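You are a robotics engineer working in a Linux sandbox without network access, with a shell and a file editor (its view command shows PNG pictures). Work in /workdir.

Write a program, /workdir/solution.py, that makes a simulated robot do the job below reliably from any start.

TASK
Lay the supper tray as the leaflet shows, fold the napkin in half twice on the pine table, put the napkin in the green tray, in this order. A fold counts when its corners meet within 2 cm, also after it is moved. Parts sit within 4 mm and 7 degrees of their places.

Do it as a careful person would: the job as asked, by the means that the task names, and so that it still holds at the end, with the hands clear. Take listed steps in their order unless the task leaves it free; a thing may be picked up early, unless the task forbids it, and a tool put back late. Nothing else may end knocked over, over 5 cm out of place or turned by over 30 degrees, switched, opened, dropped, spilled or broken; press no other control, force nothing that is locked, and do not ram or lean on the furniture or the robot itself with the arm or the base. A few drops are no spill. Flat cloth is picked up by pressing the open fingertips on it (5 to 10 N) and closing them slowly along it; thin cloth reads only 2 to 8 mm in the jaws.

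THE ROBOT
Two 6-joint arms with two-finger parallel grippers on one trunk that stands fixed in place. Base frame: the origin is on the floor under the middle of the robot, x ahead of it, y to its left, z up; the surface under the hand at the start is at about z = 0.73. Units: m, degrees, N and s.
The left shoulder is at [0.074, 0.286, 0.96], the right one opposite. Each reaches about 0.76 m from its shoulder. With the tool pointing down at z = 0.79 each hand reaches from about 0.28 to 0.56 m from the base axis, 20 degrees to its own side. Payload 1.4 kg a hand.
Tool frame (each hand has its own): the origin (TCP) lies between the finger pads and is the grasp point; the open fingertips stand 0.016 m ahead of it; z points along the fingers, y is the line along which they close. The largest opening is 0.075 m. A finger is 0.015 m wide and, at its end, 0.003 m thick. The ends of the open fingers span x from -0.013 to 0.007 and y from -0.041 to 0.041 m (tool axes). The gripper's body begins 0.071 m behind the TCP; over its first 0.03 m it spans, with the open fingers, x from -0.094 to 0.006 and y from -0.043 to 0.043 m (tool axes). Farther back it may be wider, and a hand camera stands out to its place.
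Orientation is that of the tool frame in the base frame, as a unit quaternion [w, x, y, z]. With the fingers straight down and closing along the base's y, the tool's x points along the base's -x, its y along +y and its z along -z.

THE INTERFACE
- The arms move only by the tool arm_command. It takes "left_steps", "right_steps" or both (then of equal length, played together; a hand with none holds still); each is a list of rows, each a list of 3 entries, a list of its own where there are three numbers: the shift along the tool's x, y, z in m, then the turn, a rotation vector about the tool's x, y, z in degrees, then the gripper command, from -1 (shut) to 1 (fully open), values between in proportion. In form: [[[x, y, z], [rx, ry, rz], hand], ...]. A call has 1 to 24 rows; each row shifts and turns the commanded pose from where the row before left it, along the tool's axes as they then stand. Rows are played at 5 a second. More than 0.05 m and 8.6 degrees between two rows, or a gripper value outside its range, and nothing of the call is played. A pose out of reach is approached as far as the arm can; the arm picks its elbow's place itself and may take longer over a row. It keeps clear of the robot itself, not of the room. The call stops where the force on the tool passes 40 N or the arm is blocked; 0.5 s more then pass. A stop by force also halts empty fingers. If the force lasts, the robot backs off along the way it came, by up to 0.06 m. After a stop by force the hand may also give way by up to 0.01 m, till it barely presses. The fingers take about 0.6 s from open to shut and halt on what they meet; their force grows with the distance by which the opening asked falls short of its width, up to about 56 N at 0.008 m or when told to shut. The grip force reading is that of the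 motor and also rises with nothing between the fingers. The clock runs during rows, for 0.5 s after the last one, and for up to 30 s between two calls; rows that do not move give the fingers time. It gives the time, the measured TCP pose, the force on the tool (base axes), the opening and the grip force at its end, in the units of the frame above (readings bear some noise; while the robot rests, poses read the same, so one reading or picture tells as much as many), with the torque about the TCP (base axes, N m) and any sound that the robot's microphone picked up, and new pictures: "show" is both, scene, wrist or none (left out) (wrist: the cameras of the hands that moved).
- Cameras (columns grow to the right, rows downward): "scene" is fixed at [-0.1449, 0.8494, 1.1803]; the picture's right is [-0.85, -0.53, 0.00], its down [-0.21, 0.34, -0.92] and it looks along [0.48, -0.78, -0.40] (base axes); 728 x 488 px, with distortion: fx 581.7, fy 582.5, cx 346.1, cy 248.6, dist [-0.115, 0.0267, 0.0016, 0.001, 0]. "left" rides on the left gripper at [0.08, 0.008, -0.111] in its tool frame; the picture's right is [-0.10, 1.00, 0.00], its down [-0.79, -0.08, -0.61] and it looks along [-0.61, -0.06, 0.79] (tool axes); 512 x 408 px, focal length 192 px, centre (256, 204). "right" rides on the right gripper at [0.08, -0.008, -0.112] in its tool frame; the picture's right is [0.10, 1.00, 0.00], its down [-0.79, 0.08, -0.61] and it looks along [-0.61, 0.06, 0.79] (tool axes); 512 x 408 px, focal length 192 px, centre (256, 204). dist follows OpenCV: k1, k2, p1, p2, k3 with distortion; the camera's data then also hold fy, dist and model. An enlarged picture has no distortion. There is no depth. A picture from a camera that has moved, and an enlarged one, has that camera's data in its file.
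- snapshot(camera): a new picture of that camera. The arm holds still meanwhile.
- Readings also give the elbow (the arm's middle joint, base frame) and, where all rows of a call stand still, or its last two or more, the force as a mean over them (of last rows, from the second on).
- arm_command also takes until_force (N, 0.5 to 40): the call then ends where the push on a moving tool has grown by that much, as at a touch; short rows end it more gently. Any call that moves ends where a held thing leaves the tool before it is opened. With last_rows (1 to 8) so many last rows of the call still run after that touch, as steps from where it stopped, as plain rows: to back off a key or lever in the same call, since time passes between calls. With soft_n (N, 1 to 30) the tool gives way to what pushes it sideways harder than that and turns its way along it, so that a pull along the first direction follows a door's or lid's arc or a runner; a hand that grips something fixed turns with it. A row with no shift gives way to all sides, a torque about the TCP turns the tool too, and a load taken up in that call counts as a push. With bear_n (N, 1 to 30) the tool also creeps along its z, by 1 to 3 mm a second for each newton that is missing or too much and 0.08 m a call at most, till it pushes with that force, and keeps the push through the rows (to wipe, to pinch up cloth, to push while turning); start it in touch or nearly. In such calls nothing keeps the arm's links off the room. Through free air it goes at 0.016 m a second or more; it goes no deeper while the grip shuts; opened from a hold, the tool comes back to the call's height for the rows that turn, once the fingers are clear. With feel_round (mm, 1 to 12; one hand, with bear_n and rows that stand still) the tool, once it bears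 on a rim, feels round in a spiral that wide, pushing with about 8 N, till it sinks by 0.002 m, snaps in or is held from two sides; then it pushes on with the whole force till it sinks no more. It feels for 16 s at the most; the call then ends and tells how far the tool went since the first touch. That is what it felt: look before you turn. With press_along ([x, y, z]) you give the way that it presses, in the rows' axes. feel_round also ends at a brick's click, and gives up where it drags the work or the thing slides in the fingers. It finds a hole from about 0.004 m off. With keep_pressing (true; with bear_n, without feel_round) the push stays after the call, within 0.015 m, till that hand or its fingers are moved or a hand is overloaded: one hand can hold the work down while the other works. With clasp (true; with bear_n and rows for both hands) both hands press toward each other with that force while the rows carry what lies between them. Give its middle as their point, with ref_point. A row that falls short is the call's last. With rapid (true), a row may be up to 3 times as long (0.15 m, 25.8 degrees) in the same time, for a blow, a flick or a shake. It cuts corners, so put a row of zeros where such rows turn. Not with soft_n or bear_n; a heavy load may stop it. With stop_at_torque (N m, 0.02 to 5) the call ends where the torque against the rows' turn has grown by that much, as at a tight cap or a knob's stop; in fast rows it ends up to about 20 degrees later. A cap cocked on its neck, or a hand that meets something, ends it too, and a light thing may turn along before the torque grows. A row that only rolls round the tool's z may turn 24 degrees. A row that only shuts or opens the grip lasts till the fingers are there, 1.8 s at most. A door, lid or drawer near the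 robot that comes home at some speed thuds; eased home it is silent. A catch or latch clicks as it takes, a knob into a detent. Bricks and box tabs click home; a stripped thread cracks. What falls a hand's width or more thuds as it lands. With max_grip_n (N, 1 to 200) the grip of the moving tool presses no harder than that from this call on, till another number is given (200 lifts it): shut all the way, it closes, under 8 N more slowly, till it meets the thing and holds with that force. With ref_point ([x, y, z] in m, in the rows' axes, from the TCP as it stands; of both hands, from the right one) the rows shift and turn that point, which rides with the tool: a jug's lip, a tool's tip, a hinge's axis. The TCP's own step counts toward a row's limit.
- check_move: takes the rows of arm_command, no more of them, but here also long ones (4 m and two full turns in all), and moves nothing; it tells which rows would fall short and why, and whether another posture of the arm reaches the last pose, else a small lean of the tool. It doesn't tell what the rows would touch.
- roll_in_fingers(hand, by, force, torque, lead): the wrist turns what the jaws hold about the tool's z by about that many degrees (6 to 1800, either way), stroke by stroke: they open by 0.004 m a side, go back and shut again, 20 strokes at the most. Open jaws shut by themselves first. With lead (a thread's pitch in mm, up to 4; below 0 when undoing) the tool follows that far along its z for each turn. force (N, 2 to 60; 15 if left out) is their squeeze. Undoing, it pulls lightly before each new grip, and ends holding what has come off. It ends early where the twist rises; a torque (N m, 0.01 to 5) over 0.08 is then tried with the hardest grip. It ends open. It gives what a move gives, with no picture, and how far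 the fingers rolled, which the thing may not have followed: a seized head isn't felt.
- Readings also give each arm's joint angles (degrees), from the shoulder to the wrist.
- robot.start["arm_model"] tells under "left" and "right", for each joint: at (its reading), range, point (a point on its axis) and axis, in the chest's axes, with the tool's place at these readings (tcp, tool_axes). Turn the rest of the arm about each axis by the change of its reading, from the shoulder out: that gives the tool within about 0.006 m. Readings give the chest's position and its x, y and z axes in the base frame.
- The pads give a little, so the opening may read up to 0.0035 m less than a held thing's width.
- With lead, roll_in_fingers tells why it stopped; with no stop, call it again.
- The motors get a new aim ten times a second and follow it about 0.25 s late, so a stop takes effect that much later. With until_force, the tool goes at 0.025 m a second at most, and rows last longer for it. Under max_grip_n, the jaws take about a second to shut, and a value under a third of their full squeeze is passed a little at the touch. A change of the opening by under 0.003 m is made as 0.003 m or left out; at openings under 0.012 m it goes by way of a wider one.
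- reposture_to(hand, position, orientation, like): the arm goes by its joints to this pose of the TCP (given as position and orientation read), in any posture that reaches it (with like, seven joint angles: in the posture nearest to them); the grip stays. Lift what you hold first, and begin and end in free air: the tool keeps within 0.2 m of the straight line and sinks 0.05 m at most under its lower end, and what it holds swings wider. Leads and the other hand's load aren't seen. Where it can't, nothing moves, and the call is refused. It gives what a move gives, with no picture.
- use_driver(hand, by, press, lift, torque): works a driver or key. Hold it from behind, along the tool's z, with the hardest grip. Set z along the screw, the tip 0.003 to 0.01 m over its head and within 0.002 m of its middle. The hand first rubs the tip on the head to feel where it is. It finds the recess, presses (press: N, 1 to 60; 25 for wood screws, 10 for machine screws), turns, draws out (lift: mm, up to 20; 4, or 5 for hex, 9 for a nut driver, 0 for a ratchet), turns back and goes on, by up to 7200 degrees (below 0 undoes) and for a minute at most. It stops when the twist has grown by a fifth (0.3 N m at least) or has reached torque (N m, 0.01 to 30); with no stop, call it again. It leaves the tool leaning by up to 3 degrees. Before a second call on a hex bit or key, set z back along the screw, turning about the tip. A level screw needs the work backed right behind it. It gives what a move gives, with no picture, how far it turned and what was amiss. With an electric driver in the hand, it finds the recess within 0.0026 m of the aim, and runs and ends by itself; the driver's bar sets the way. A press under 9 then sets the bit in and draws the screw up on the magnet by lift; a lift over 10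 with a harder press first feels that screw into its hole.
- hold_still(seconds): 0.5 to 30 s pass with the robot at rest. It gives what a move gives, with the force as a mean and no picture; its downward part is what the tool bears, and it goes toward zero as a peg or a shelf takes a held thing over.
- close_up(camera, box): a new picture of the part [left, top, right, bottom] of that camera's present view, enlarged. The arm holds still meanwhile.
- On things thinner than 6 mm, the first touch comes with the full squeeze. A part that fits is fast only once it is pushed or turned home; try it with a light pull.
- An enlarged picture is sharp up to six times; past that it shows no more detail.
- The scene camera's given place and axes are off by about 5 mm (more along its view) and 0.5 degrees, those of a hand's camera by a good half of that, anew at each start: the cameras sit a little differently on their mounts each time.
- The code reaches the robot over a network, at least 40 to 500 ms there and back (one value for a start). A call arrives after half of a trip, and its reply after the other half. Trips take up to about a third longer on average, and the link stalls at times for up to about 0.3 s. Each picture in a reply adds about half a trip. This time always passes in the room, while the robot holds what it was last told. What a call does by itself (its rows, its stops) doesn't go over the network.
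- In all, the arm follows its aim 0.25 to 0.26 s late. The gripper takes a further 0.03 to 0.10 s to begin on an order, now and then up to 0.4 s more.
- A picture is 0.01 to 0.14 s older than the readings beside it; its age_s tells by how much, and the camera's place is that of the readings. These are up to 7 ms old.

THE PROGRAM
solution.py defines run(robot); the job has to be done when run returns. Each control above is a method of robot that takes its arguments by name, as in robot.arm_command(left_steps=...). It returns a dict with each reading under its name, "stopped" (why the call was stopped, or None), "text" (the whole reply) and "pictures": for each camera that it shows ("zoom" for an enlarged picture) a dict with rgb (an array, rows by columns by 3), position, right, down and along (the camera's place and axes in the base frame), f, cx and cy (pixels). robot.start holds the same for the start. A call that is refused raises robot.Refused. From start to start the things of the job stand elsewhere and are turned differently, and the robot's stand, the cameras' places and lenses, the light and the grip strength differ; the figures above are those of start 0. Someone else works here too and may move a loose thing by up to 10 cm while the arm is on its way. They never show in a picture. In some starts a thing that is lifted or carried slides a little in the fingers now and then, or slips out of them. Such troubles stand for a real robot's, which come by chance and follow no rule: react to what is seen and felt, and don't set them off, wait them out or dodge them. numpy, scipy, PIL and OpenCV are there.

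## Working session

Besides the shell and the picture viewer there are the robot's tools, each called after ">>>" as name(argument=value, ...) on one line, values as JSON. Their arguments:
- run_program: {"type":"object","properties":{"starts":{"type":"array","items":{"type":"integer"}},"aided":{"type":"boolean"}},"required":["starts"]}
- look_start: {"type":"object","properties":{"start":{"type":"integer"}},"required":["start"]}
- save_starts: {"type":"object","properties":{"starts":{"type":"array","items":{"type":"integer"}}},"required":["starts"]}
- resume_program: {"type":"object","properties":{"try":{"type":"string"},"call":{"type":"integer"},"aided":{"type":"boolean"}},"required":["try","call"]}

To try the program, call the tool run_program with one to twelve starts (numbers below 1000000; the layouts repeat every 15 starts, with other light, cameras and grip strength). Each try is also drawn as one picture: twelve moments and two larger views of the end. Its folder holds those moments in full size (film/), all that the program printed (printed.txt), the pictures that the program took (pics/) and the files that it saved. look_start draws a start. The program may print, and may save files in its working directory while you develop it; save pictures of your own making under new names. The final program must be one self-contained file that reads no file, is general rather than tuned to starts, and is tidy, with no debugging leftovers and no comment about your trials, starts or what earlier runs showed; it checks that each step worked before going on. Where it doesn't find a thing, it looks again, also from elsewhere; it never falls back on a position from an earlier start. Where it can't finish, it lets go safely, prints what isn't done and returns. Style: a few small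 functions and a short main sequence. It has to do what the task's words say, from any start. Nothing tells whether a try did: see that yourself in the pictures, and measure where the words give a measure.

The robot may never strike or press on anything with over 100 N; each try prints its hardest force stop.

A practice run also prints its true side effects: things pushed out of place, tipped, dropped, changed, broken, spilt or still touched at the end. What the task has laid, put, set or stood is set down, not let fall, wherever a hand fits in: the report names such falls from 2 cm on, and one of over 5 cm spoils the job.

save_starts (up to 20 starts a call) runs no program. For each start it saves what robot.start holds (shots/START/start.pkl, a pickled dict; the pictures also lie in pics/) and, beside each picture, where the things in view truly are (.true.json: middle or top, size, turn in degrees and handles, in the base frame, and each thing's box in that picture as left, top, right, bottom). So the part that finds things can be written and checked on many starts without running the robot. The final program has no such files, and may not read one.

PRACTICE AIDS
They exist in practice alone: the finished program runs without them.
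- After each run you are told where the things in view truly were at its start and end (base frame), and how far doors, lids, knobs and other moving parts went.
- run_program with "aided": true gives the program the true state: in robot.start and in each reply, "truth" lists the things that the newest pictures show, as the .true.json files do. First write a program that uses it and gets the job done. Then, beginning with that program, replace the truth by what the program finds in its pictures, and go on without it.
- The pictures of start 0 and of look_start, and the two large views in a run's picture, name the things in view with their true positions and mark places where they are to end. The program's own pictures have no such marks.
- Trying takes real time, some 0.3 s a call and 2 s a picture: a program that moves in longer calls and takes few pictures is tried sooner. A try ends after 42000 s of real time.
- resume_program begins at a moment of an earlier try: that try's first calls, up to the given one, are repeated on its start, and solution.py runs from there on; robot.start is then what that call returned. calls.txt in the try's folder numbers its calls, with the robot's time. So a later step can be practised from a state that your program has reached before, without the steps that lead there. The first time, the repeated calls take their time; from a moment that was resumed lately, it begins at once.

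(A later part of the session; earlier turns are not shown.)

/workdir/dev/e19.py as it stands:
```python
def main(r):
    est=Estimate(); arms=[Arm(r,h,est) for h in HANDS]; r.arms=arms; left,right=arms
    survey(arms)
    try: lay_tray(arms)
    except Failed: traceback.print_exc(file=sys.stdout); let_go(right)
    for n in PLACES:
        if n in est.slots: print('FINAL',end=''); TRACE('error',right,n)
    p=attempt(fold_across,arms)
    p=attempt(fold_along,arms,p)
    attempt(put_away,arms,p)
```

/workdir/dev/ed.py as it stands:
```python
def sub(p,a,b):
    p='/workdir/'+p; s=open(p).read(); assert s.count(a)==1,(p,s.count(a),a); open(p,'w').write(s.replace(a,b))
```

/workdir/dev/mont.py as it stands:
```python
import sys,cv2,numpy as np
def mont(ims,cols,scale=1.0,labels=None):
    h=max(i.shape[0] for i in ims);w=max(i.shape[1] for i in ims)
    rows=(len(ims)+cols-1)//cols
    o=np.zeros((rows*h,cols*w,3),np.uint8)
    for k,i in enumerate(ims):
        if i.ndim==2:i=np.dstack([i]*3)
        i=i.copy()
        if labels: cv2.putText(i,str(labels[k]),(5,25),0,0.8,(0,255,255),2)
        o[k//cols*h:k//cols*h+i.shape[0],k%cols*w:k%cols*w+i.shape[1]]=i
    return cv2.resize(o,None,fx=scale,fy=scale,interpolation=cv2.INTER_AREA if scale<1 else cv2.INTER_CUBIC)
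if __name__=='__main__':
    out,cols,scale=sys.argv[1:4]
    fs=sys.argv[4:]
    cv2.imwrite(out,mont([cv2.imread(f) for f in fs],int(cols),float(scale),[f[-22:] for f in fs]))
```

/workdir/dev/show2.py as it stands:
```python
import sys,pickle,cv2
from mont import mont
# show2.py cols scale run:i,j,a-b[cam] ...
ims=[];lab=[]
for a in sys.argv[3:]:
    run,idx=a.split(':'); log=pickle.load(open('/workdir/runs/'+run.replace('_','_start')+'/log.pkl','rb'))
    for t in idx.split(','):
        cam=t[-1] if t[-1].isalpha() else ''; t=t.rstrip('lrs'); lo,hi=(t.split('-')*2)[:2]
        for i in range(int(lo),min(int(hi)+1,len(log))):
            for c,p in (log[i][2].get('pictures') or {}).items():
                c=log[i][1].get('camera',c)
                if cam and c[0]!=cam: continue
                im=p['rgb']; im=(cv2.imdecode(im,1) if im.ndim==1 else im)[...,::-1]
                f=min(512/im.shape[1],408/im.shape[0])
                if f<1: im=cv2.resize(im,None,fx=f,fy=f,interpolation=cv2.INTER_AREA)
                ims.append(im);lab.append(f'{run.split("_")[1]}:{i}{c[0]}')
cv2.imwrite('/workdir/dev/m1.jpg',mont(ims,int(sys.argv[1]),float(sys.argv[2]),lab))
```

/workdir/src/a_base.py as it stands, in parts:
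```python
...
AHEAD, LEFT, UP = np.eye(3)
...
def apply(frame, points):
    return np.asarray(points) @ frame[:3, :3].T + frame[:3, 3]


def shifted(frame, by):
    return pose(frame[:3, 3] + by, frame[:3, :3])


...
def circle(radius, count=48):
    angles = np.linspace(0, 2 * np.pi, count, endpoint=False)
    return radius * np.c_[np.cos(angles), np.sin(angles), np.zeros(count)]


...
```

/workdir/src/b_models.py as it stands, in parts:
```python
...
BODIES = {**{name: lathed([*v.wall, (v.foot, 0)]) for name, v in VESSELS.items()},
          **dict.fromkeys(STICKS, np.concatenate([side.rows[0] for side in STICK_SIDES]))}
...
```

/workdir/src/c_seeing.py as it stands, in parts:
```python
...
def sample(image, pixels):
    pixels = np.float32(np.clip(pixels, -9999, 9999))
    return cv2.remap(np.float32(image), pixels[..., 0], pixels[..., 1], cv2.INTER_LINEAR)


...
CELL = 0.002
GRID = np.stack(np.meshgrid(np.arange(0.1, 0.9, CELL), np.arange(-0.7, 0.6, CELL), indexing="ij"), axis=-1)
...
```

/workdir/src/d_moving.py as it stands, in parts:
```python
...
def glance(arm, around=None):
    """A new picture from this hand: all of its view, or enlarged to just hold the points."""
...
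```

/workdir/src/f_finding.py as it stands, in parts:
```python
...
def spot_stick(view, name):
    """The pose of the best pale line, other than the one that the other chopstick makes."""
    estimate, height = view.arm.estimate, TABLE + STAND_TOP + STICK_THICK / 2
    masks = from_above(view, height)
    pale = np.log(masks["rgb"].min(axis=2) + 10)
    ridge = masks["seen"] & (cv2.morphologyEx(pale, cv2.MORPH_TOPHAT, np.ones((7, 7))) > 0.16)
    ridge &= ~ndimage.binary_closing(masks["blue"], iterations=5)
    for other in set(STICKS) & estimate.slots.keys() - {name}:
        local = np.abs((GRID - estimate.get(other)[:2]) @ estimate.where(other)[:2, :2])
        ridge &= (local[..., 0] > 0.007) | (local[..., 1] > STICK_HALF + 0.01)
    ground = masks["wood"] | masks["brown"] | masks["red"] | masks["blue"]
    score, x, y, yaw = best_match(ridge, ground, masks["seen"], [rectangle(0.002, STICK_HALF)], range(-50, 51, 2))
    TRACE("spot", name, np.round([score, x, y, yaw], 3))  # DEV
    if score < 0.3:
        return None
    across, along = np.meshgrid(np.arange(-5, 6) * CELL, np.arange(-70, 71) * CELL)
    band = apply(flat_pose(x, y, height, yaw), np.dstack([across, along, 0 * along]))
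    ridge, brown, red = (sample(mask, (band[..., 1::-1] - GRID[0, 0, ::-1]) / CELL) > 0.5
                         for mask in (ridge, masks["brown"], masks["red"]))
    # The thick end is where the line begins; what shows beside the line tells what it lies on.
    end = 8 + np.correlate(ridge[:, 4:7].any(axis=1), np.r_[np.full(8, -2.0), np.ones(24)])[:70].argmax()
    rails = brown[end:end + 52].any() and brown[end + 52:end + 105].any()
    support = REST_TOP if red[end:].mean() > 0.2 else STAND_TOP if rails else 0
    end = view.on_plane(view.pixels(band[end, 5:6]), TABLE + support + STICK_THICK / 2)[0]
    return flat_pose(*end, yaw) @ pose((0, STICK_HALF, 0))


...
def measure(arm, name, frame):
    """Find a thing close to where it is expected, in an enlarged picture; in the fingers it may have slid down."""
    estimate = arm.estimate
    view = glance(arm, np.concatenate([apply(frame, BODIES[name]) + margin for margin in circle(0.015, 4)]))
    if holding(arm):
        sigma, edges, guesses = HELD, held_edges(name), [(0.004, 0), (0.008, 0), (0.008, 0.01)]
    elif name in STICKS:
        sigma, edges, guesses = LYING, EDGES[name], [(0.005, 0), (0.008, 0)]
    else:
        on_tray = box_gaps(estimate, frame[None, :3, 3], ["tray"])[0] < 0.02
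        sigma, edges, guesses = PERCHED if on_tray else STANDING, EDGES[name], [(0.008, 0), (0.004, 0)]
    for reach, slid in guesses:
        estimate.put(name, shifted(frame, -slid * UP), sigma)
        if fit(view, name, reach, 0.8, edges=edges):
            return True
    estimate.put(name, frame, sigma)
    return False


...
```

```bash
cd /workdir/dev; python3 - <<'E'
from ed import sub
sub('src/f_finding.py','''    ridge, brown, red = (sample(mask, (band[..., 1::-1] - GRID[0, 0, ::-1]) / CELL) > 0.5
                         for mask in (ridge, masks["brown"], masks["red"]))
''','''    ridge, brown, red, seen = (sample(mask, (band[..., 1::-1] - GRID[0, 0, ::-1]) / CELL) > 0.5
                               for mask in (ridge, masks["brown"], masks["red"], masks["seen"]))
''')
sub('src/f_finding.py','''    rails = brown''','''    if not seen[end - 4, 5]:
        return None
    rails = brown''')
sub('src/f_finding.py','''    view = glance(arm, np.concatenate([apply(frame, BODIES[name]) + margin for margin in circle(0.015, 4)]))
''','''    view = glance(arm, np.concatenate([apply(frame, BODIES[name] + margin) for margin in circle(0.018, 4)]))
''')
sub('src/f_finding.py','(0.008, 0), (0.008, 0.01)]','(0.008, 0), (0.008, -0.01 * UP)]')
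sub('src/f_finding.py','[(0.005, 0), (0.008, 0)]','[(0.006, along * frame[:3, 1]) for along in (0, 0.008, -0.008, 0.016)]')
sub('src/f_finding.py','shifted(frame, -slid * UP)','shifted(frame, offset)')
sub('src/f_finding.py','for reach, slid in','for reach, offset in')
E
python3 build.py e19.py
```

```text
1646 lines
```

>>> run_program(starts=[105,109,117], aided=true)

```text
start 105: the program ran to its end; ended at 343 s after 268 calls; force stops 0; side effects: none; picture: runs/029_start105/film.png
truly, at the start (base frame, m): rice bowl middle [0.555, -0.229, 0.757], turned 175.0 degrees; relish dish middle [0.62, -0.396, 0.743], turned 120.0 degrees; tea cup middle [0.498, -0.352, 0.759], turned 41.0 degrees; long chopstick middle [0.271, 0.068, 0.747], turned 75.0 degrees; long chopstick middle [0.308, 0.058, 0.747], turned 75.0 degrees; napkin middle [0.53, 0.02, 0.73], its own corners [[0.693, -0.151, 0.731], [0.698, 0.172, 0.731], [0.376, 0.184, 0.731], [0.37, -0.138, 0.731]], 100% lying open; pine table top [0.598, -0.01, 0.73], turned 90.0 degrees; basket top [0.486, 0.309, 0.735], turned -77.0 degrees; chopstick stand middle [0.29, 0.063, 0.736], turned -105.0 degrees; supper tray middle [0.333, -0.285, 0.742], turned -90.0 degrees; green tray middle [0.486, 0.309, 0.745], turned -77.0 degrees
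truly, at the end (base frame, m): rice bowl middle [0.356, -0.206, 0.762], turned 178.0 degrees; relish dish middle [0.363, -0.302, 0.748], turned 148.0 degrees; tea cup middle [0.362, -0.379, 0.764], turned 40.0 degrees; long chopstick middle [0.283, -0.283, 0.753], turned 90.0 degrees; long chopstick middle [0.268, -0.284, 0.753], turned 90.0 degrees; napkin middle [0.476, 0.305, 0.739], its own corners [[0.576, 0.245, 0.737], [0.567, 0.246, 0.738], [0.569, 0.279, 0.738], [0.569, 0.245, 0.736]], 27% lying open; pine table top [0.598, -0.01, 0.73], turned 90.0 degrees; basket top [0.486, 0.309, 0.735], turned -77.0 degrees; chopstick stand middle [0.29, 0.063, 0.736], turned -105.0 degrees; supper tray middle [0.333, -0.285, 0.742], turned -90.0 degrees; green tray middle [0.486, 0.309, 0.745], turned -77.0 degrees

start 109: the program ran to its end; ended at 319 s after 178 calls; force stops 2, the hardest at 40 N; side effects: none; picture: runs/029_start109/film.png
truly, at the start (base frame, m): rice bowl middle [0.593, -0.245, 0.757], turned -170.0 degrees; relish dish middle [0.555, -0.375, 0.743], turned 107.0 degrees; tea cup middle [0.656, -0.368, 0.759], turned 129.0 degrees; long chopstick middle [0.318, -0.061, 0.747], turned 112.0 degrees; long chopstick middle [0.354, -0.047, 0.747], turned 112.0 degrees; napkin middle [0.572, -0.002, 0.731], its own corners [[0.726, -0.18, 0.731], [0.748, 0.142, 0.731], [0.426, 0.169, 0.735], [0.405, -0.153, 0.731]], 100% lying open; pine table top [0.648, -0.06, 0.73], turned 90.0 degrees; basket top [0.424, 0.273, 0.735], turned -80.0 degrees; chopstick stand middle [0.336, -0.054, 0.736], turned -68.0 degrees; supper tray middle [0.383, -0.335, 0.742], turned -90.0 degrees; green tray middle [0.424, 0.273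, 0.745], turned -80.0 degrees
truly, at the end (base frame, m): rice bowl middle [0.406, -0.256, 0.762], turned -168.0 degrees; relish dish middle [0.414, -0.353, 0.748], turned 106.0 degrees; tea cup middle [0.687, -0.279, 0.759], turned 127.0 degrees; long chopstick middle [0.318, -0.061, 0.747], turned 112.0 degrees; long chopstick middle [0.354, -0.047, 0.747], turned 112.0 degrees; napkin middle [0.609, 0.026, 0.732], its own corners [[0.775, -0.132, 0.731], [0.742, 0.19, 0.731], [0.426, 0.169, 0.735], [0.51, -0.137, 0.731]], 89% lying open; pine table top [0.648, -0.06, 0.73], turned 90.0 degrees; basket top [0.424, 0.273, 0.735], turned -80.0 degrees; chopstick stand middle [0.336, -0.054, 0.736], turned -68.0 degrees; green tray middle [0.424, 0.273, 0.745], turned -80.0 degrees; supper tray middle [0.383, -0.335, 0.742], turned -90.0 degrees

start 117: the program ran to its end; ended at 682 s after 1031 calls; force stops 0; side effects: none; picture: runs/029_start117/film.png
truly, at the start (base frame, m): rice bowl middle [0.494, -0.279, 0.757], turned 98.0 degrees; relish dish middle [0.625, -0.34, 0.743], turned -23.0 degrees; tea cup middle [0.429, -0.463, 0.759], turned -127.0 degrees; long chopstick middle [0.204, -0.093, 0.747], turned 101.0 degrees; long chopstick middle [0.241, -0.086, 0.747], turned 101.0 degrees; napkin middle [0.46, -0.045, 0.733], its own corners [[0.608, -0.227, 0.731], [0.638, 0.094, 0.731], [0.33, 0.125, 0.761], [0.288, -0.188, 0.731]], 100% lying open; pine table top [0.548, -0.11, 0.73], turned 90.0 degrees; basket top [0.413, 0.203, 0.735], turned -70.0 degrees; supper tray middle [0.283, -0.385, 0.742], turned -90.0 degrees; chopstick stand middle [0.222, -0.09, 0.736], turned -79.0 degrees; green tray middle [0.413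, 0.203, 0.745], turned -70.0 degrees
truly, at the end (base frame, m): rice bowl middle [0.305, -0.306, 0.762], turned 104.0 degrees; relish dish middle [0.313, -0.404, 0.748], turned -53.0 degrees; tea cup middle [0.315, -0.479, 0.764], turned -127.0 degrees; long chopstick middle [0.204, -0.093, 0.747], turned 101.0 degrees; long chopstick middle [0.241, -0.086, 0.747], turned 101.0 degrees; napkin middle [0.408, 0.21, 0.738], its own corners [[0.513, 0.182, 0.737], [0.509, 0.144, 0.737], [0.497, 0.154, 0.741], [0.504, 0.188, 0.736]], 30% lying open; pine table top [0.548, -0.11, 0.73], turned 90.0 degrees; basket top [0.413, 0.203, 0.735], turned -70.0 degrees; chopstick stand middle [0.222, -0.09, 0.736], turned -79.0 degrees; supper tray middle [0.283, -0.385, 0.742], turned -90.0 degrees; green tray middle [0.413, 0.203, 0.745], turned -70.0 degrees
```

```bash
cd /workdir/dev; f=../runs/029_start105/out.txt; grep "ERR\| off \|Trying\|plan" $f | sed -n '/chop/,$p' | cut -c1-140; sed -n '/FINAL/,$p' $f | grep -v "fit \|FINAL\|reaching.* 1$\|close_up" | cut -c1-210
```

```text
   off first chopstick [ 35.  344.9  -5.8] 0.4
   plan first chopstick 1.58 tilt 0 spins 0 0
   ERR first chopstick est-true [-3.9  0.2  0.9] true-place [ 37. 343.  -6.] tilt 0.1 0 yaw -15.2 75.0
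   ERR first chopstick est-true [ 1.3 -2.  -0.4] true-place [ 1.  3. 28.] tilt 0.6 1 yaw 0.0 90.0
   ERR first chopstick est-true [ 0.3 -1.5  1.1] true-place [ 0.  2. 15.] tilt 0.8 1 yaw 0.1 90.0
   ERR first chopstick est-true [-1.7 -1.5 15.1] true-place [2. 2. 1.] tilt 0.8 1 yaw 0.1 90.0
   off first chopstick [ 0.7 -0.6  0.2] 0.1
   off second chopstick [-14.5 355.4  -5.7] 0.4
   plan second chopstick 1.67 tilt 0 spins 0 0
   ERR second chopstick est-true [-3.1  1.6  1. ] true-place [-12.8 352.   -6. ] tilt 0.1 0 yaw -15.1 75.0
   ERR second chopstick est-true [ 1.1 -2.4 -0.3] true-place [ 1.2  5.  28. ] tilt 0.5 1 yaw 0.3 91.0
   ERR second chopstick est-true [ 1.2 -2.3  0.7] true-place [-0.8  2.  15. ] tilt 0.4 1 yaw 0.2 90.0
   ERR second chopstick est-true [ 0.2 -2.3 14.7] true-place [0.2 2.  1. ] tilt 0.4 1 yaw 0.2 90.0
   off second chopstick [-0.6 -0.   0.1] 0.1
   off rice bowl [ 1.7 -0.8  1.6] 0.7
   off relish dish [0.2 0.  1.9] 0.5
   off tea cup [-0.5 -0.8  0.8] 1.0
   off first chopstick [-2.3 -0.   0.1] 0.0
   off second chopstick [-0.3  0.5  0.2] 0.0
FINAL   ERR rice bowl est-true [ 1.3 -2.1  1.7] true-place [ 0.5  1.  -0.2] tilt 0.7 0 yaw -0.0 178.0
FINAL   ERR relish dish est-true [ 0.1 -1.1  2. ] true-place [-0.   1.  -0.2] tilt 0.5 0 yaw -0.0 148.0
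FINAL   ERR tea cup est-true [ 0.8 -1.2  0.5] true-place [-1.  -0.   0.3] tilt 1.0 0 yaw 0.0 40.0
FINAL   ERR first chopstick est-true [ 0.7 -1.1  0.1] true-place [-3.  1.  0.] tilt 0.0 0 yaw 0.2 90.0
FINAL   ERR second chopstick est-true [ 0.5 -1.5  0.2] true-place [-0.8  2.   0. ] tilt 0.0 0 yaw -0.2 90.0
Trying again: the napkin is not in the fingers
#213 t=227.9 {'show': 'wrist'}  l7 [0.316 0.164 1.028] F[0.1, -0.2, 0.4] o=75.0 g=0 r7 [ 0.315 -0.135  1.025] F[-1.9, -2.3, -1.4] o=75.0 g=0
   corners [[705, 175], [383, 183], [383, -145], [699, -153]] [1, 1, 1, 1]
  napkin seen [[0.7, -0.152, 0.731], [0.699, 0.171, 0.731], [0.378, 0.177, 0.731], [0.378, -0.145, 0.731]] 0.732 1.0
   NOTE spread [-0. -3.  1.] gain 4 slack 1 [0, 2]
   NOTE strip [ 0.22  -0.126] 0
#214 t=232.3 {'show': 'wrist'}  l12 [0.542 0.161 0.798] F[0.3, 0.1, -0.7] o=52.9 g=0 r12 [ 0.538 -0.13   0.797] F[1.5, 0.4, 0.3] o=55.0 g=0
   side left -167 155
   side right -159 160
#215 t=233.7 {'max_grip_n': 200}  l2 [0.538 0.167 0.767] F[0.7, -0.8, 1.1] o=52.9 g=0 r2 [ 0.537 -0.13   0.767] F[-4.9, -1.3, 1.0] o=52.0 g=0
#216 t=235.5   l6 [0.536 0.167 0.746] F[2.2, -0.8, 10.5] o=52.9 g=0 r6 [ 0.536 -0.13   0.747] F[2.1, 0.9, 8.5] o=52.0 g=0
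   drift press [-1.3  0.3  2.3][ 0.3 -0.   0.1] [-2.5 -0.   2.2][-0.2  0.3  0.1]
#217 t=246.9   l6 [0.535 0.168 0.746] F[-0.2, 0.0, 8.9] o=20.7 g=1 r6 [ 0.537 -0.13   0.747] F[0.4, 0.4, 10.5] o=22.1 g=1
  napkin gathered [[0.686, -0.151, 0.731], [0.683, 0.172, 0.731], [0.393, 0.177, 0.731], [0.394, -0.146, 0.731]] 0.746 0.93
   drift ease [-2.5  0.1 -0.1][0.3 0.4 0.1] [-2.7  1.2  0.2][-0.   0.2  0.3]
#218 t=248.3   l4 [0.536 0.168 0.748] F[-0.4, 0.0, -0.4] o=20.7 g=0 r4 [ 0.535 -0.13   0.75 ] F[-0.7, 0.1, -0.1] o=21.9 g=0
#219 t=249.1   l1 [0.534 0.168 0.749] F[0.4, -0.2, -1.0] o=20.7 g=0 r1 [ 0.535 -0.13   0.75 ] F[1.9, -0.1, 0.4] o=21.9 g=0
   steer [-1.2  0.5 -2.1] [ 0.1 -0.1 -1.4]
#220 t=251.2 {'show': 'wrist'}  l4 [0.535 0.169 0.751] F[0.0, 0.1, -0.1] o=1.6 g=56 r4 [ 0.535 -0.131  0.752] F[0.3, -1.2, -0.1] o=1.8 g=56
   HELD [1.6, 1.8] [6.2, 6.9]
  napkin pinched [[0.675, -0.153, 0.731], [0.678, 0.171, 0.731], [0.393, 0.178, 0.731], [0.393, -0.145, 0.731]] 0.748 0.91
   side left -143 143
   side right -142 136
#221 t=256.3   l20 [0.688 0.025 0.909] F[-5.4, 2.7, 0.1] o=1.6 g=56 r20 [ 0.681 -0.273  0.903] F[-3.6, 1.3, -0.6] o=1.8 g=56
#222 t=260.3   l17 [0.468 0.024 0.752] F[1.8, -0.4, -0.4] o=1.6 g=56 r17 [ 0.462 -0.275  0.756] F[0.3, 0.3, 0.4] o=1.8 g=56
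#223 t=261.6   l1 [0.466 0.025 0.752] F[0.5, 0.1, -0.3] o=15.6 g=0 r1 [ 0.459 -0.274  0.758] F[0.8, 1.0, 0.1] o=15.9 g=0
#224 t=263.4   l6 [0.466 0.027 0.823] F[-1.0, 0.8, -1.4] o=15.6 g=0 r6 [ 0.458 -0.274  0.829] F[-0.4, 0.4, -0.8] o=15.9 g=0
#225 t=266.3 {'show': 'wrist'}  l11 [0.316 0.167 1.024] F[1.0, -0.4, -0.8] o=75.0 g=0 r11 [ 0.317 -0.138  1.027] F[1.4, 0.8, 2.2] o=74.7 g=0
   corners [[623, 27], [471, 35], [459, -287], [607, -303]] [1, 1, 1, 1]
  napkin seen [[0.606, -0.302, 0.732], [0.619, 0.021, 0.732], [0.616, 0.026, 0.732], [0.601, -0.295, 0.731]] 0.744 0.53
  napkin FOLD1 [[0.606, -0.302, 0.732], [0.619, 0.021, 0.732], [0.616, 0.026, 0.732], [0.601, -0.295, 0.731]] 0.744 0.53
#226 t=268.7   l7 [0.338 0.318 0.93 ] F[0.2, -1.0, 1.4] o=75.0 g=0
#227 t=272.0 {'show': 'wrist'}  r12 [0.528 0.    0.781] F[-1.3, -1.3, 0.1] o=47.8 g=0
   NOTE end -14
#228 t=272.9 {'max_grip_n': 200}  r1 [0.545 0.002 0.785] F[1.1, 2.2, 0.4] o=47.8 g=0
#229 t=274.7   r6 [ 0.537 -0.004  0.75 ] F[-0.1, -0.2, 6.8] o=47.8 g=0
   drift press [1.5 3.9 5.5][0.9 0.1 0.2]
#231 t=276.9   r7 [ 0.537 -0.006  0.749] F[-0.1, 1.4, 5.1] o=21.2 g=0
   drift ease [ 2.5 14.1  0.4][ 2.9 -0.2  0.4]
#232 t=278.1   r3 [ 0.538 -0.014  0.754] F[2.6, 2.2, -1.0] o=21.2 g=0
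#233 t=278.8   r1 [ 0.538 -0.015  0.752] F[-4.2, -3.2, 0.6] o=21.2 g=0
   steer [-0.5 -1.7  0.1]
#234 t=280.8   r4 [ 0.538 -0.016  0.754] F[-1.2, 0.5, 0.1] o=0.0 g=40
   HELD [0.0] [6.8]
  napkin scooped [[0.606, -0.303, 0.732], [0.618, 0.017, 0.732], [0.615, 0.022, 0.731], [0.601, -0.295, 0.731]] 0.744 0.53
#236 t=282.5   r5 [ 0.536 -0.017  0.808] F[3.3, 2.8, -0.9] o=20.0 g=0
Trying again: the napkin is not in the fingers
#237 t=284.9 {'show': 'wrist'}  l9 [0.317 0.166 1.026] F[-1.6, 1.4, -0.8] o=75.0 g=0 r9 [ 0.314 -0.138  1.034] F[0.1, 0.0, -0.2] o=75.0 g=0
   corners [[621, 25], [475, 33], [459, -287], [607, -303]] [1, 1, 1, 1]
  napkin seen [[0.606, -0.303, 0.732], [0.618, 0.017, 0.732], [0.615, 0.022, 0.731], [0.601, -0.295, 0.731]] 0.744 0.53
  napkin FOLD1 [[0.606, -0.303, 0.732], [0.618, 0.017, 0.732], [0.615, 0.022, 0.731], [0.601, -0.295, 0.731]] 0.744 0.53
#238 t=287.4   l7 [0.337 0.318 0.929] F[1.9, -0.1, -0.2] o=75.0 g=0
#239 t=290.4 {'show': 'wrist'}  r12 [0.532 0.007 0.8  ] F[2.3, 1.8, -0.1] o=48.1 g=0
   NOTE end -12
#240 t=291.4 {'max_grip_n': 200}  r2 [ 0.536 -0.003  0.77 ] F[1.5, 1.1, -0.4] o=48.1 g=0
#241 t=293.2   r6 [ 0.534 -0.003  0.749] F[1.4, 0.9, 6.1] o=47.8 g=0
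   drift press [-0.2  3.1  3.7][ 0.4 -0.   0.2]
#243 t=295.5   r7 [ 0.534 -0.006  0.748] F[-5.3, -1.6, 5.1] o=21.2 g=0
   drift ease [ 0.4 12.8 -0.7][ 2.4 -0.2  0.7]
#244 t=296.7   r3 [ 0.534 -0.011  0.75 ] F[-1.1, 0.3, -0.3] o=21.2 g=0
#245 t=297.5   r1 [ 0.533 -0.012  0.751] F[0.0, 0.8, 0.3] o=21.2 g=0
   steer [-1.1 -1.6 -1. ]
#246 t=299.6   r4 [ 0.535 -0.013  0.756] F[-1.1, -1.6, 0.2] o=2.5 g=57
   HELD [2.5] [9.4]
  napkin scooped [[0.607, -0.302, 0.732], [0.601, 0.021, 0.731], [0.599, 0.024, 0.731], [0.601, -0.295, 0.731]] 0.755 0.5
#248 t=304.6 {'show': 'wrist'}  r21 [ 0.518 -0.216  0.788] F[1.9, 0.2, 0.1] o=2.5 g=56
   NOTE right end 4
#250 t=306.4 {'show': 'wrist'}  r5 [ 0.521 -0.244  0.766] F[2.1, 0.8, 0.1] o=2.5 g=56
  napkin down [[0.607, -0.302, 0.732], [0.585, -0.204, 0.748], [0.587, -0.208, 0.735], [0.601, -0.295, 0.731]] 0.772 0.27
#251 t=307.7   r1 [ 0.522 -0.246  0.763] F[-0.2, 0.0, -0.4] o=16.6 g=0
#252 t=311.3 {'show': 'wrist'}  r15 [ 0.518 -0.259  0.839] F[0.0, -0.2, -0.8] o=16.6 g=0
  napkin swept [[0.607, -0.302, 0.732], [0.6, -0.298, 0.733], [0.597, -0.287, 0.734], [0.601, -0.295, 0.731]] 0.758 0.28
#254 t=313.7 {'show': 'wrist'}  l8 [0.316 0.168 1.025] F[-0.2, 0.0, -0.2] o=75.0 g=0 r8 [ 0.315 -0.141  1.025] F[-1.7, -0.9, -2.3] o=75.0 g=0
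   corners [[635, -133], [469, -125], [465, -287], [609, -303]] [1, 1, 1, 1]
  napkin seen [[0.607, -0.302, 0.732], [0.6, -0.298, 0.733], [0.597, -0.287, 0.734], [0.601, -0.295, 0.731]] 0.758 0.28
  napkin FOLD2 [[0.607, -0.302, 0.732], [0.6, -0.298, 0.733], [0.597, -0.287, 0.734], [0.601, -0.295, 0.731]] 0.758 0.28
#255 t=316.4   r8 [ 0.324 -0.357  0.933] F[-0.1, 0.4, 0.6] o=75.0 g=0
#256 t=320.8 {'show': 'wrist'}  l16 [ 0.553 -0.124  0.811] F[-0.5, 0.5, 0.0] o=35.0 g=0
   NOTE edge 2
#257 t=321.9 {'max_grip_n': 200}  l2 [ 0.551 -0.12   0.777] F[1.2, -0.7, -0.2] o=35.0 g=0
#258 t=323.7   l6 [ 0.551 -0.12   0.755] F[1.7, 0.1, 1.9] o=34.7 g=0
   drift press [2.6 3.4 2.3][-0.1 -0.3  0.3]
#259 t=325.1   l4 [ 0.554 -0.136  0.754] F[-2.1, 4.5, 4.1] o=35.0 g=0
#261 t=327.1   l6 [ 0.557 -0.139  0.754] F[3.7, -2.3, -0.5] o=1.6 g=56
   HELD 1.6
  napkin held [[0.605, -0.307, 0.732], [0.597, -0.303, 0.733], [0.603, -0.283, 0.733], [0.599, -0.3, 0.731]] 0.761 0.26
#263 t=332.7   l24 [0.513 0.179 0.806] F[1.6, -0.5, -1.0] o=1.6 g=56
#264 t=336.4   l16 [0.471 0.38  0.77 ] F[-0.6, 0.7, 1.3] o=1.6 g=56
#265 t=337.8   l2 [0.47  0.382 0.768] F[-0.3, -0.3, 0.2] o=16.3 g=0
#266 t=339.8   l7 [0.462 0.39  0.864] F[0.3, 1.5, -1.3] o=16.3 g=0
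#267 t=342.0 {'show': 'wrist'}  l8 [0.318 0.167 1.023] F[-1.8, 1.6, -1.5] o=75.0 g=0 r8 [ 0.315 -0.138  1.029] F[-1.4, -1.1, -1.3] o=75.0 g=0
   corners [[545, 425], [393, 373], [437, 211], [589, 247]] [0, 0, 0, 0]
  napkin seen [[0.576, 0.245, 0.737], [0.567, 0.246, 0.738], [0.569, 0.279, 0.738], [0.569, 0.245, 0.736]] 0.764 0.27
  napkin TRAY [[0.576, 0.245, 0.737], [0.567, 0.246, 0.738], [0.569, 0.279, 0.738], [0.569, 0.245, 0.736]] 0.764 0.27
wall 1748.4505126476288 cpu 42.185311149
```

```bash
cd /workdir/dev; for s in 109 117; do echo == $s; grep -v "fit \|reaching.* 1$\|close_up\|fall short\|steer\|^#.*F\[.*g=\|snapshot\|^    \|File\|way " ../runs/029_start$s/out.txt | sed -n '/off relish/,$p' | cut -c1-170 | uniq | tail -n +8 | head -64; done; grep -n "force" ../runs/029_start109/out.txt | cut -c1-250
```

```text
== 109
   off tea cup [241.3  59.8  -5. ] 0.1
   plan tea cup 2.11 tilt 30 spins -45 -45
Trying the tea cup again: the tea cup is no longer there
Traceback (most recent call last):
<run_path>.Failed: a move was stopped: stopped in row 3 (right hand): the force on the tool passed its limit at 40 N (the readings are from after the stop); the commanded
FINAL   ERR rice bowl est-true [-1.1  0.4  0.9] true-place [ 0.5  1.  -0.2] tilt 0.9 0 yaw 0.0 -168.0
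FINAL   ERR relish dish est-true [0.1 1.3 0.6] true-place [ 1.   0.  -0.2] tilt 0.3 0 yaw 0.0 106.0
FINAL   ERR tea cup est-true [-32.7 -90.2  -0.3] true-place [274.  150.   -4.7] tilt 0.0 0 yaw -0.4 127.0
Trying again: a move was stopped: stopped in row 10 (right hand): the arm was blocked; the commanded pose is now the measured one
   find tray [ 0.107  0.762 -0.218 40.   ]
   corners [[743, 147], [425, 171], [339, -177], [597, -199]] [1, 0, 1, 1]
  napkin seen [[0.726, -0.18, 0.731], [0.748, 0.142, 0.731], [0.426, 0.169, 0.735], [0.405, -0.153, 0.731]] 0.738 1.0
   NOTE spread [51. 10. 15.] gain 82 slack 0 [1, 3]
   reaching right 2 0.27
   drift press [2.1 0.7 2.6][-0.  -0.3  0.1] [0.1 2.9 2.6][ 0.4 -0.1  0.3]
   drift ease [-4.5 -8.9  2.2][-0.9  0.7 -0.8] [-0.1  3.  11.4][0.5 0.  0.3]
   find tray [  0.136   0.808  -0.19  -24.   ]
   corners [[741, 185], [427, 171], [437, -157], [689, -149]] [1, 0, 1, 1]
  napkin seen [[0.771, -0.14, 0.731], [0.746, 0.183, 0.731], [0.426, 0.169, 0.735], [0.479, -0.144, 0.731]] 0.747 0.95
   NOTE spread [ -1. -18.   4.] gain 23 slack 0 [1, 3]
   drift press [0.5 0.7 2.6][ 0.2 -0.1  0.1] [2.9 4.4 4.2][ 0.6 -0.7  0.1]
   drift ease [ 8.3 11.7  2.1][ 0.8 -1.2  1. ] [-2.1 11.3  3.7][ 1.4 -0.1  0.8]
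   find tray [ 0.118  0.802 -0.208 40.   ]
   corners [[739, 185], [425, 169], [419, -165], [663, -153]] [1, 0, 1, 1]
  napkin seen [[0.776, -0.135, 0.731], [0.742, 0.185, 0.731], [0.426, 0.169, 0.735], [0.478, -0.147, 0.731]] 0.743 0.95
   NOTE spread [ 13. -15.   6.] gain 33 slack 0 [1, 3]
   drift press [ 1.7 -0.4  2.3][-0.  -0.5  0.1] [1.5 1.5 3.3][ 0.3 -0.4  0.1]
   drift ease [-1.   6.5  2.1][0.6 0.4 0.3] [-7.7  8.1  2.9][0.7 1.2 0.6]
   find tray [ 0.119  0.802 -0.208 40.   ]
   corners [[741, 185], [425, 169], [425, -161], [667, -151]] [1, 0, 1, 1]
  napkin seen [[0.776, -0.135, 0.731], [0.743, 0.187, 0.731], [0.426, 0.169, 0.735], [0.485, -0.144, 0.731]] 0.745 0.93
   NOTE spread [  9. -17.   6.] gain 32 slack 0 [1, 3]
   drift press [2.  1.  2.2][ 0.1 -0.1  0.2] [3.4 3.  4. ][ 0.1 -0.7  0.1]
   drift ease [2.3 8.  1.5][ 0.9 -0.1  0.6] [-4.2  9.7  3.1][0.9 0.5 0.9]
   find tray [ 0.121  0.796 -0.208 32.   ]
   corners [[741, 185], [425, 169], [433, -159], [673, -147]] [1, 0, 1, 1]
  napkin seen [[0.779, -0.13, 0.731], [0.743, 0.188, 0.731], [0.426, 0.169, 0.735], [0.491, -0.143, 0.731]] 0.747 0.93
   NOTE spread [  5. -18.   5.] gain 29 slack 0 [1, 3]
   drift press [0.4 0.  1.6][-0.   0.1  0.2] [1.7 1.  3.3][ 0.3 -0.5  0.2]
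   drift ease [3.4 9.  1.6][ 0.8 -0.2  0.8] [-4.6  8.9  3.5][1.1 0.1 0.7]
   find tray [ 0.125  0.806 -0.206 32.   ]
   corners [[735, 185], [425, 169], [435, -159], [677, -145]] [1, 0, 1, 1]
  napkin seen [[0.779, -0.129, 0.731], [0.739, 0.19, 0.731], [0.426, 0.169, 0.735], [0.49, -0.143, 0.731]] 0.747 0.93
   NOTE spread [  6. -18.   4.] gain 26 slack 0 [1, 3]
   drift press [0.4 2.3 2. ][0.2 0.  0.2] [2.6 1.1 4. ][ 0.1 -0.2  0.2]
   drift ease [ 1.9 11.7  1.4][ 0.8 -0.3  0.9] [-3.1  9.1  3.2][1.  0.4 1. ]
   find tray [ 0.13   0.81  -0.206 32.   ]
   corners [[737, 185], [427, 169], [445, -157], [689, -143]] [1, 0, 1, 1]
  napkin seen [[0.78, -0.129, 0.731], [0.739, 0.19, 0.731], [0.426, 0.169, 0.735], [0.491, -0.143, 0.731]] 0.747 0.93
   NOTE spread [ -2. -19.   3.] gain 21 slack 6 [0, 2]
   drift press [0.8 1.1 2.4][-0.1  0.1  0.3] [2.3 1.2 4.3][ 0.1 -0.6  0.2]
   drift ease [4.9 9.6 2.2][ 0.5 -0.7  1. ] [-1.6 13.   3.4][ 1.3 -0.1  1. ]
   find tray [ 0.122  0.81  -0.204 32.   ]
   corners [[737, 185], [425, 169], [441, -159], [689, -141]] [1, 0, 1, 1]
  napkin seen [[0.78, -0.129, 0.731], [0.738, 0.191, 0.731], [0.426, 0.169, 0.735], [0.489, -0.145, 0.731]] 0.745 0.94
   NOTE spread [ -0. -19.   3.] gain 21 slack 2 [0, 2]
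   drift press [0.6 0.3 2.1][-0.2 -0.   0.3] [3.8 1.5 4. ][ 0.2 -0.8  0.2]
   drift ease [ 4.3 10.9  1.8][ 0.6 -0.6  0.9] [0.6 9.6 4.2][ 1.2 -0.3  1. ]
   find tray [ 0.136  0.806 -0.208 32.   ]
   corners [[735, 185], [425, 167], [439, -159], [685, -145]] [1, 0, 1, 1]
  napkin seen [[0.779, -0.13, 0.731], [0.736, 0.188, 0.731], [0.426, 0.169, 0.735], [0.489, -0.145, 0.731]] 0.745 0.93
   NOTE spread [  2. -17.   4.] gain 22 slack 2 [0, 2]
   NOTE strip [ 0.194 -0.098] 6
   side left -139 173
== 117
   ERR relish dish est-true [ 1.5 -2.8  0.2] true-place [312.   63.   -5.2] tilt 0.1 0 yaw 0.3 -23.0
   ERR relish dish est-true [-0.4  0.7 -0.1] true-place [ 1.   3.  24.8] tilt 0.3 1 yaw 0.2 -53.0
   ERR relish dish est-true [0.2 1.2 0.3] true-place [-1.  -1.  14.8] tilt 0.6 1 yaw -0.2 -53.0
   ERR relish dish est-true [-0.8  1.2 14.3] true-place [ 0.  -1.   0.8] tilt 0.6 1 yaw -0.2 -53.0
   off relish dish [-1.1  0.9  0.1] 0.6
   off tea cup [115.7  15.5  -5. ] 0.2
   plan tea cup 1.63 tilt 0 spins 30 30
   ERR tea cup est-true [-0.4 -1.1 -0.1] true-place [116.   16.   -4.7] tilt 0.1 0 yaw 0.3 -127.0
   ERR tea cup est-true [-0.7 -0.1  0.6] true-place [ 0.   5.  21.3] tilt 1.2 1 yaw -0.0 -127.0
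   ERR tea cup est-true [-0.4 -0.9  0.8] true-place [ 2.   0.  18.3] tilt 0.7 1 yaw 0.3 -127.0
   ERR tea cup est-true [ 0.6 -0.9 18.8] true-place [1.  0.  0.3] tilt 0.7 1 yaw 0.3 -127.0
   off tea cup [ 1.1 -0.7  1.1] 0.5
   corners [[637, 93], [343, 127], [287, -191], [603, -227]] [1, 0, 1, 1]
  napkin seen [[0.608, -0.227, 0.731], [0.638, 0.094, 0.731], [0.33, 0.125, 0.761], [0.288, -0.188, 0.731]] 0.767 1.0
   NOTE spread [ 66. -57.   7.] gain 73 slack 5 [0, 2]
   drift press [-0.4  1.2  2.6][-0.   0.   0.1] [0.7 0.7 1.4][ 0.1 -0.1  0.1]
   drift ease [0.3 6.9 2.4][0.4 0.3 0.2] [-5.1  6.5  1.1][0.6 1.1 0.4]
   corners [[693, 53], [381, 73], [365, -249], [677, -269]] [1, 1, 1, 1]
  napkin seen [[0.688, -0.265, 0.731], [0.697, 0.055, 0.731], [0.378, 0.074, 0.731], [0.366, -0.247, 0.731]] 0.734 1.0
   NOTE spread [-1. -8.  4.] gain 14 slack 10 [0, 2]
   drift press [0.9 0.8 2. ][ 0. -0.  0.] [-3.1 -1.2  1. ][-0.1  0.3  0. ]
   drift ease [10.   2.6  3. ][-0.4 -1.1  0.2] [-11.2   2.3   0.4][0.  2.1 0.2]
   corners [[689, 57], [381, 69], [371, -257], [683, -265]] [1, 1, 1, 1]
  napkin seen [[0.694, -0.262, 0.731], [0.692, 0.058, 0.731], [0.378, 0.069, 0.731], [0.372, -0.253, 0.731]] 0.738 1.0
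   NOTE spread [-3. -7.  3.] gain 10 slack 8 [0, 2]
   drift press [ 2.8 -4.2  2.1][-0.3 -0.7 -0.2] [ 2.8 -2.8  1. ][-0.2 -0.5 -0.1]
   drift ease [11.4  1.4  1.7][-0.8 -1.6  0.1] [-1.4  2.9  0.9][ 0.1 -0.1  0. ]
   corners [[689, 57], [379, 69], [369, -257], [685, -263]] [1, 1, 1, 1]
  napkin seen [[0.695, -0.262, 0.731], [0.691, 0.058, 0.731], [0.377, 0.068, 0.731], [0.372, -0.255, 0.731]] 0.739 1.0
   NOTE spread [-3. -8.  2.] gain 10 slack 7 [0, 2]
   drift press [ 0.7 -0.8  2.6][-0.4 -0.2  0.1] [ 3. -3.  1.][-0.1 -0.4 -0.1]
   drift ease [7.8 3.6 2. ][-0.4 -0.9  0.2] [0.  3.4 1.3][0.3 0.4 0.1]
   corners [[689, 57], [377, 67], [371, -259], [683, -269]] [1, 1, 1, 1]
  napkin seen [[0.697, -0.265, 0.731], [0.692, 0.057, 0.731], [0.376, 0.065, 0.731], [0.374, -0.258, 0.731]] 0.737 1.0
   NOTE spread [-2. -5.  2.] gain 8 slack 7 [0, 2]
   drift press [-0.9 -4.   2.2][-0.2 -0.3 -0.2] [-1.2 -3.8  0.7][-0.4  0.2  0.1]
   drift ease [ 6.1 -2.4  2.2][-0.5 -1.3  0.1] [-6.3  0.9  0.8][-0.   1.5  0.4]
   corners [[687, 57], [377, 63], [375, -263], [687, -267]] [1, 1, 1, 1]
  napkin seen [[0.699, -0.263, 0.731], [0.691, 0.057, 0.731], [0.375, 0.062, 0.731], [0.377, -0.261, 0.731]] 0.735 1.0
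   NOTE spread [-4. -4.  2.] gain 5 slack 8 [0, 2]
   drift press [-0.1 -2.6  1.9][-0.2  0.2 -0.3] [ 0.4 -1.   0.6][-0.4  0.2  0.2]
   drift ease [ 7.4 -1.9  2.4][-0.8 -1.2 -0.2] [1.7 4.1 0.8][ 0.1 -0.   0.1]
   corners [[685, 57], [375, 63], [375, -265], [687, -265]] [1, 1, 1, 1]
  napkin seen [[0.699, -0.26, 0.731], [0.688, 0.059, 0.731], [0.374, 0.061, 0.731], [0.377, -0.261, 0.731]] 0.739 1.0
   NOTE spread [-3. -4.  1.] gain 4 slack 8 [0, 2]
   spot first chopstick [ 0.629  0.204 -0.098 10.   ]
   off first chopstick [-17.6 291.4  -5.2] 0.6
   plan first chopstick 4.22 tilt 10 spins 35 20
   spot first chopstick [ 0.64   0.204 -0.094 10.   ]
   off first chopstick [-16.3 291.1  -5.4] 0.4
   plan first chopstick 4.01 tilt 10 spins 30 20
   spot first chopstick [ 0.636  0.204 -0.094 10.   ]
   off first chopstick [-16.3 291.3  -5.6] 0.3
   plan first chopstick 4.01 tilt 10 spins 30 20
   spot first chopstick [ 0.63   0.204 -0.094 10.   ]
   off first chopstick [-16.4 291.5  -5.6] 0.2
   plan first chopstick 4.01 tilt 10 spins 30 20
   spot first chopstick [ 0.635  0.204 -0.094 10.   ]
   off first chopstick [-16.7 291.4  -5.7] 0.2
   plan first chopstick 4.01 tilt 10 spins 30 20
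   spot first chopstick [ 0.627  0.204 -0.094 10.   ]
   off first chopstick [-16.7 291.4  -5.7] 0.1
   plan first chopstick 4.01 tilt 10 spins 30 20
Traceback (most recent call last):
176:#81 t=94.4  stopped in row 3 (right hand): the force on the tool passed its limit at 40 N (the readings are from after the stop); the commanded pose is now the measured one r7 [ 0.574 -0.365  0.798] F[-0.5, -0.3, 0.2] o=74.7 g=0
195:<run_path>.Failed: a move was stopped: stopped in row 3 (right hand): the force on the tool passed its limit at 40 N (the readings are from after the stop); the commanded pose is now the measured one
196:#82 t=96.1  stopped in row 6 (right hand): the force on the tool passed its limit at 40 N (the readings are from after the stop); the commanded pose is now the measured one r6 [ 0.584 -0.366  0.787] F[1.3, -1.1, 1.4] o=74.7 g=0
```

```bash
cd /workdir/dev; python3 show2.py 4 0.85 029_105:230,235,242,247,249,250,253,254l,260,262,267l,268; sed -n 160,200p ../runs/029_start109/out.txt | grep -v "^    \|File" | cut -c1-200; grep "Trying" ../runs/029_start117/out.txt | uniq -c;  grep "napkin [FsdhTp][^e]\|HELD\|NOTE [er]" ../runs/029_start117/out.txt
```

```text
#70 t=85.2   r8 [ 0.415 -0.359  0.802] F[-0.3, 0.3, -0.4] o=67.7 g=0
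   steer [-1.8  0.3 -6.7]
#71 snapshot {'camera': 'right'}
   fit r tray 96 90 86 0.1 arm [ 0.2 -0.2 -0.5] [-0.1 -0.1 -0. ] at [ 0.3821 -0.334   0.73  ] [-0.   0.   0.4]
#72 close_up {'camera': 'right', 'box': [205, 115, 311, 214]}
   fit r relish dish 48 48 48 0.0 arm [-0. -0. -0.] [-0.  0. -0.] at [ 0.4133 -0.3505  0.7354] [0.2 0.2 0.4]
   off relish dish [1.1 1.3 0.4] 0.3
   off tea cup [241.3  59.8  -5. ] 0.1
   plan tea cup 2.11 tilt 30 spins -45 -45
   way 0 0.5 0.0 0.012
#76 t=90.7   r12 [ 0.656 -0.369  0.843] F[-5.4, -0.2, -0.4] o=74.7 g=0
#77 snapshot {'camera': 'right'}
#78 close_up {'camera': 'right', 'box': [206, 53, 317, 175]}
Trying the tea cup again: the tea cup is no longer there
#79 t=93.2  stopped in row 6 (right hand): the arm was blocked; the commanded pose is now the measured one r6 [ 0.609 -0.366  0.816] F[0.3, -0.3, -1.0] o=74.7 g=0
   way 0 0.5 0.0 0.012
#81 t=94.4  stopped in row 3 (right hand): the force on the tool passed its limit at 40 N (the readings are from after the stop); the commanded pose is now the measured one r7 [ 0.574 -0.365  0.798] F
Traceback (most recent call last):
<run_path>.Failed: a move was stopped: stopped in row 3 (right hand): the force on the tool passed its limit at 40 N (the readings are from after the stop); the commanded pose is now the measured one
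#82 t=96.1  stopped in row 6 (right hand): the force on the tool passed its limit at 40 N (the readings are from after the stop); the commanded pose is now the measured one r6 [ 0.584 -0.366  0.787] F
FINAL   ERR rice bowl est-true [-1.1  0.4  0.9] true-place [ 0.5  1.  -0.2] tilt 0.9 0 yaw 0.0 -168.0
FINAL   ERR relish dish est-true [0.1 1.3 0.6] true-place [ 1.   0.  -0.2] tilt 0.3 0 yaw 0.0 106.0
FINAL   ERR tea cup est-true [-32.7 -90.2  -0.3] true-place [274.  150.   -4.7] tilt 0.0 0 yaw -0.4 127.0
#83 t=99.2 {'show': 'wrist'} stopped in row 10 (right hand): the arm was blocked; the commanded pose is now the measured one l10 [0.365 0.112 1.03 ] F[0.3, -0.5, 0.2] o=75.0 g=0 r10 [ 0.358 -0.172  1.
      1 Trying the relish dish again: the fingers did not get round the relish dish
      6 Trying the first chopstick again: there is no free way for the hand
   HELD [1.9, 1.8] [7.7, 6.3]
  napkin pinched [[0.675, -0.267, 0.731], [0.676, 0.056, 0.731], [0.389, 0.061, 0.731], [0.393, -0.262, 0.731]] 0.749 0.92
  napkin FOLD1 [[0.558, -0.303, 0.731], [0.572, 0.021, 0.732], [0.567, 0.03, 0.731], [0.557, -0.29, 0.731]] 0.745 0.53
   NOTE end 3
   HELD [8.6] [3.7]
  napkin scooped [[0.561, -0.293, 0.732], [0.551, 0.025, 0.751], [0.534, 0.032, 0.74], [0.557, -0.284, 0.731]] 0.753 0.51
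   NOTE right end 6
  napkin down [[0.56, -0.299, 0.731], [0.528, -0.204, 0.775], [0.515, -0.215, 0.736], [0.558, -0.285, 0.731]] 0.775 0.27
  napkin swept [[0.56, -0.3, 0.731], [0.529, -0.348, 0.732], [0.513, -0.307, 0.766], [0.558, -0.286, 0.731]] 0.766 0.31
  napkin FOLD2 [[0.56, -0.3, 0.731], [0.529, -0.348, 0.732], [0.513, -0.307, 0.766], [0.558, -0.286, 0.731]] 0.766 0.31
   NOTE edge 14
   HELD 2.9
  napkin TRAY [[0.513, 0.182, 0.737], [0.509, 0.144, 0.737], [0.497, 0.154, 0.741], [0.504, 0.188, 0.736]] 0.752 0.3
```

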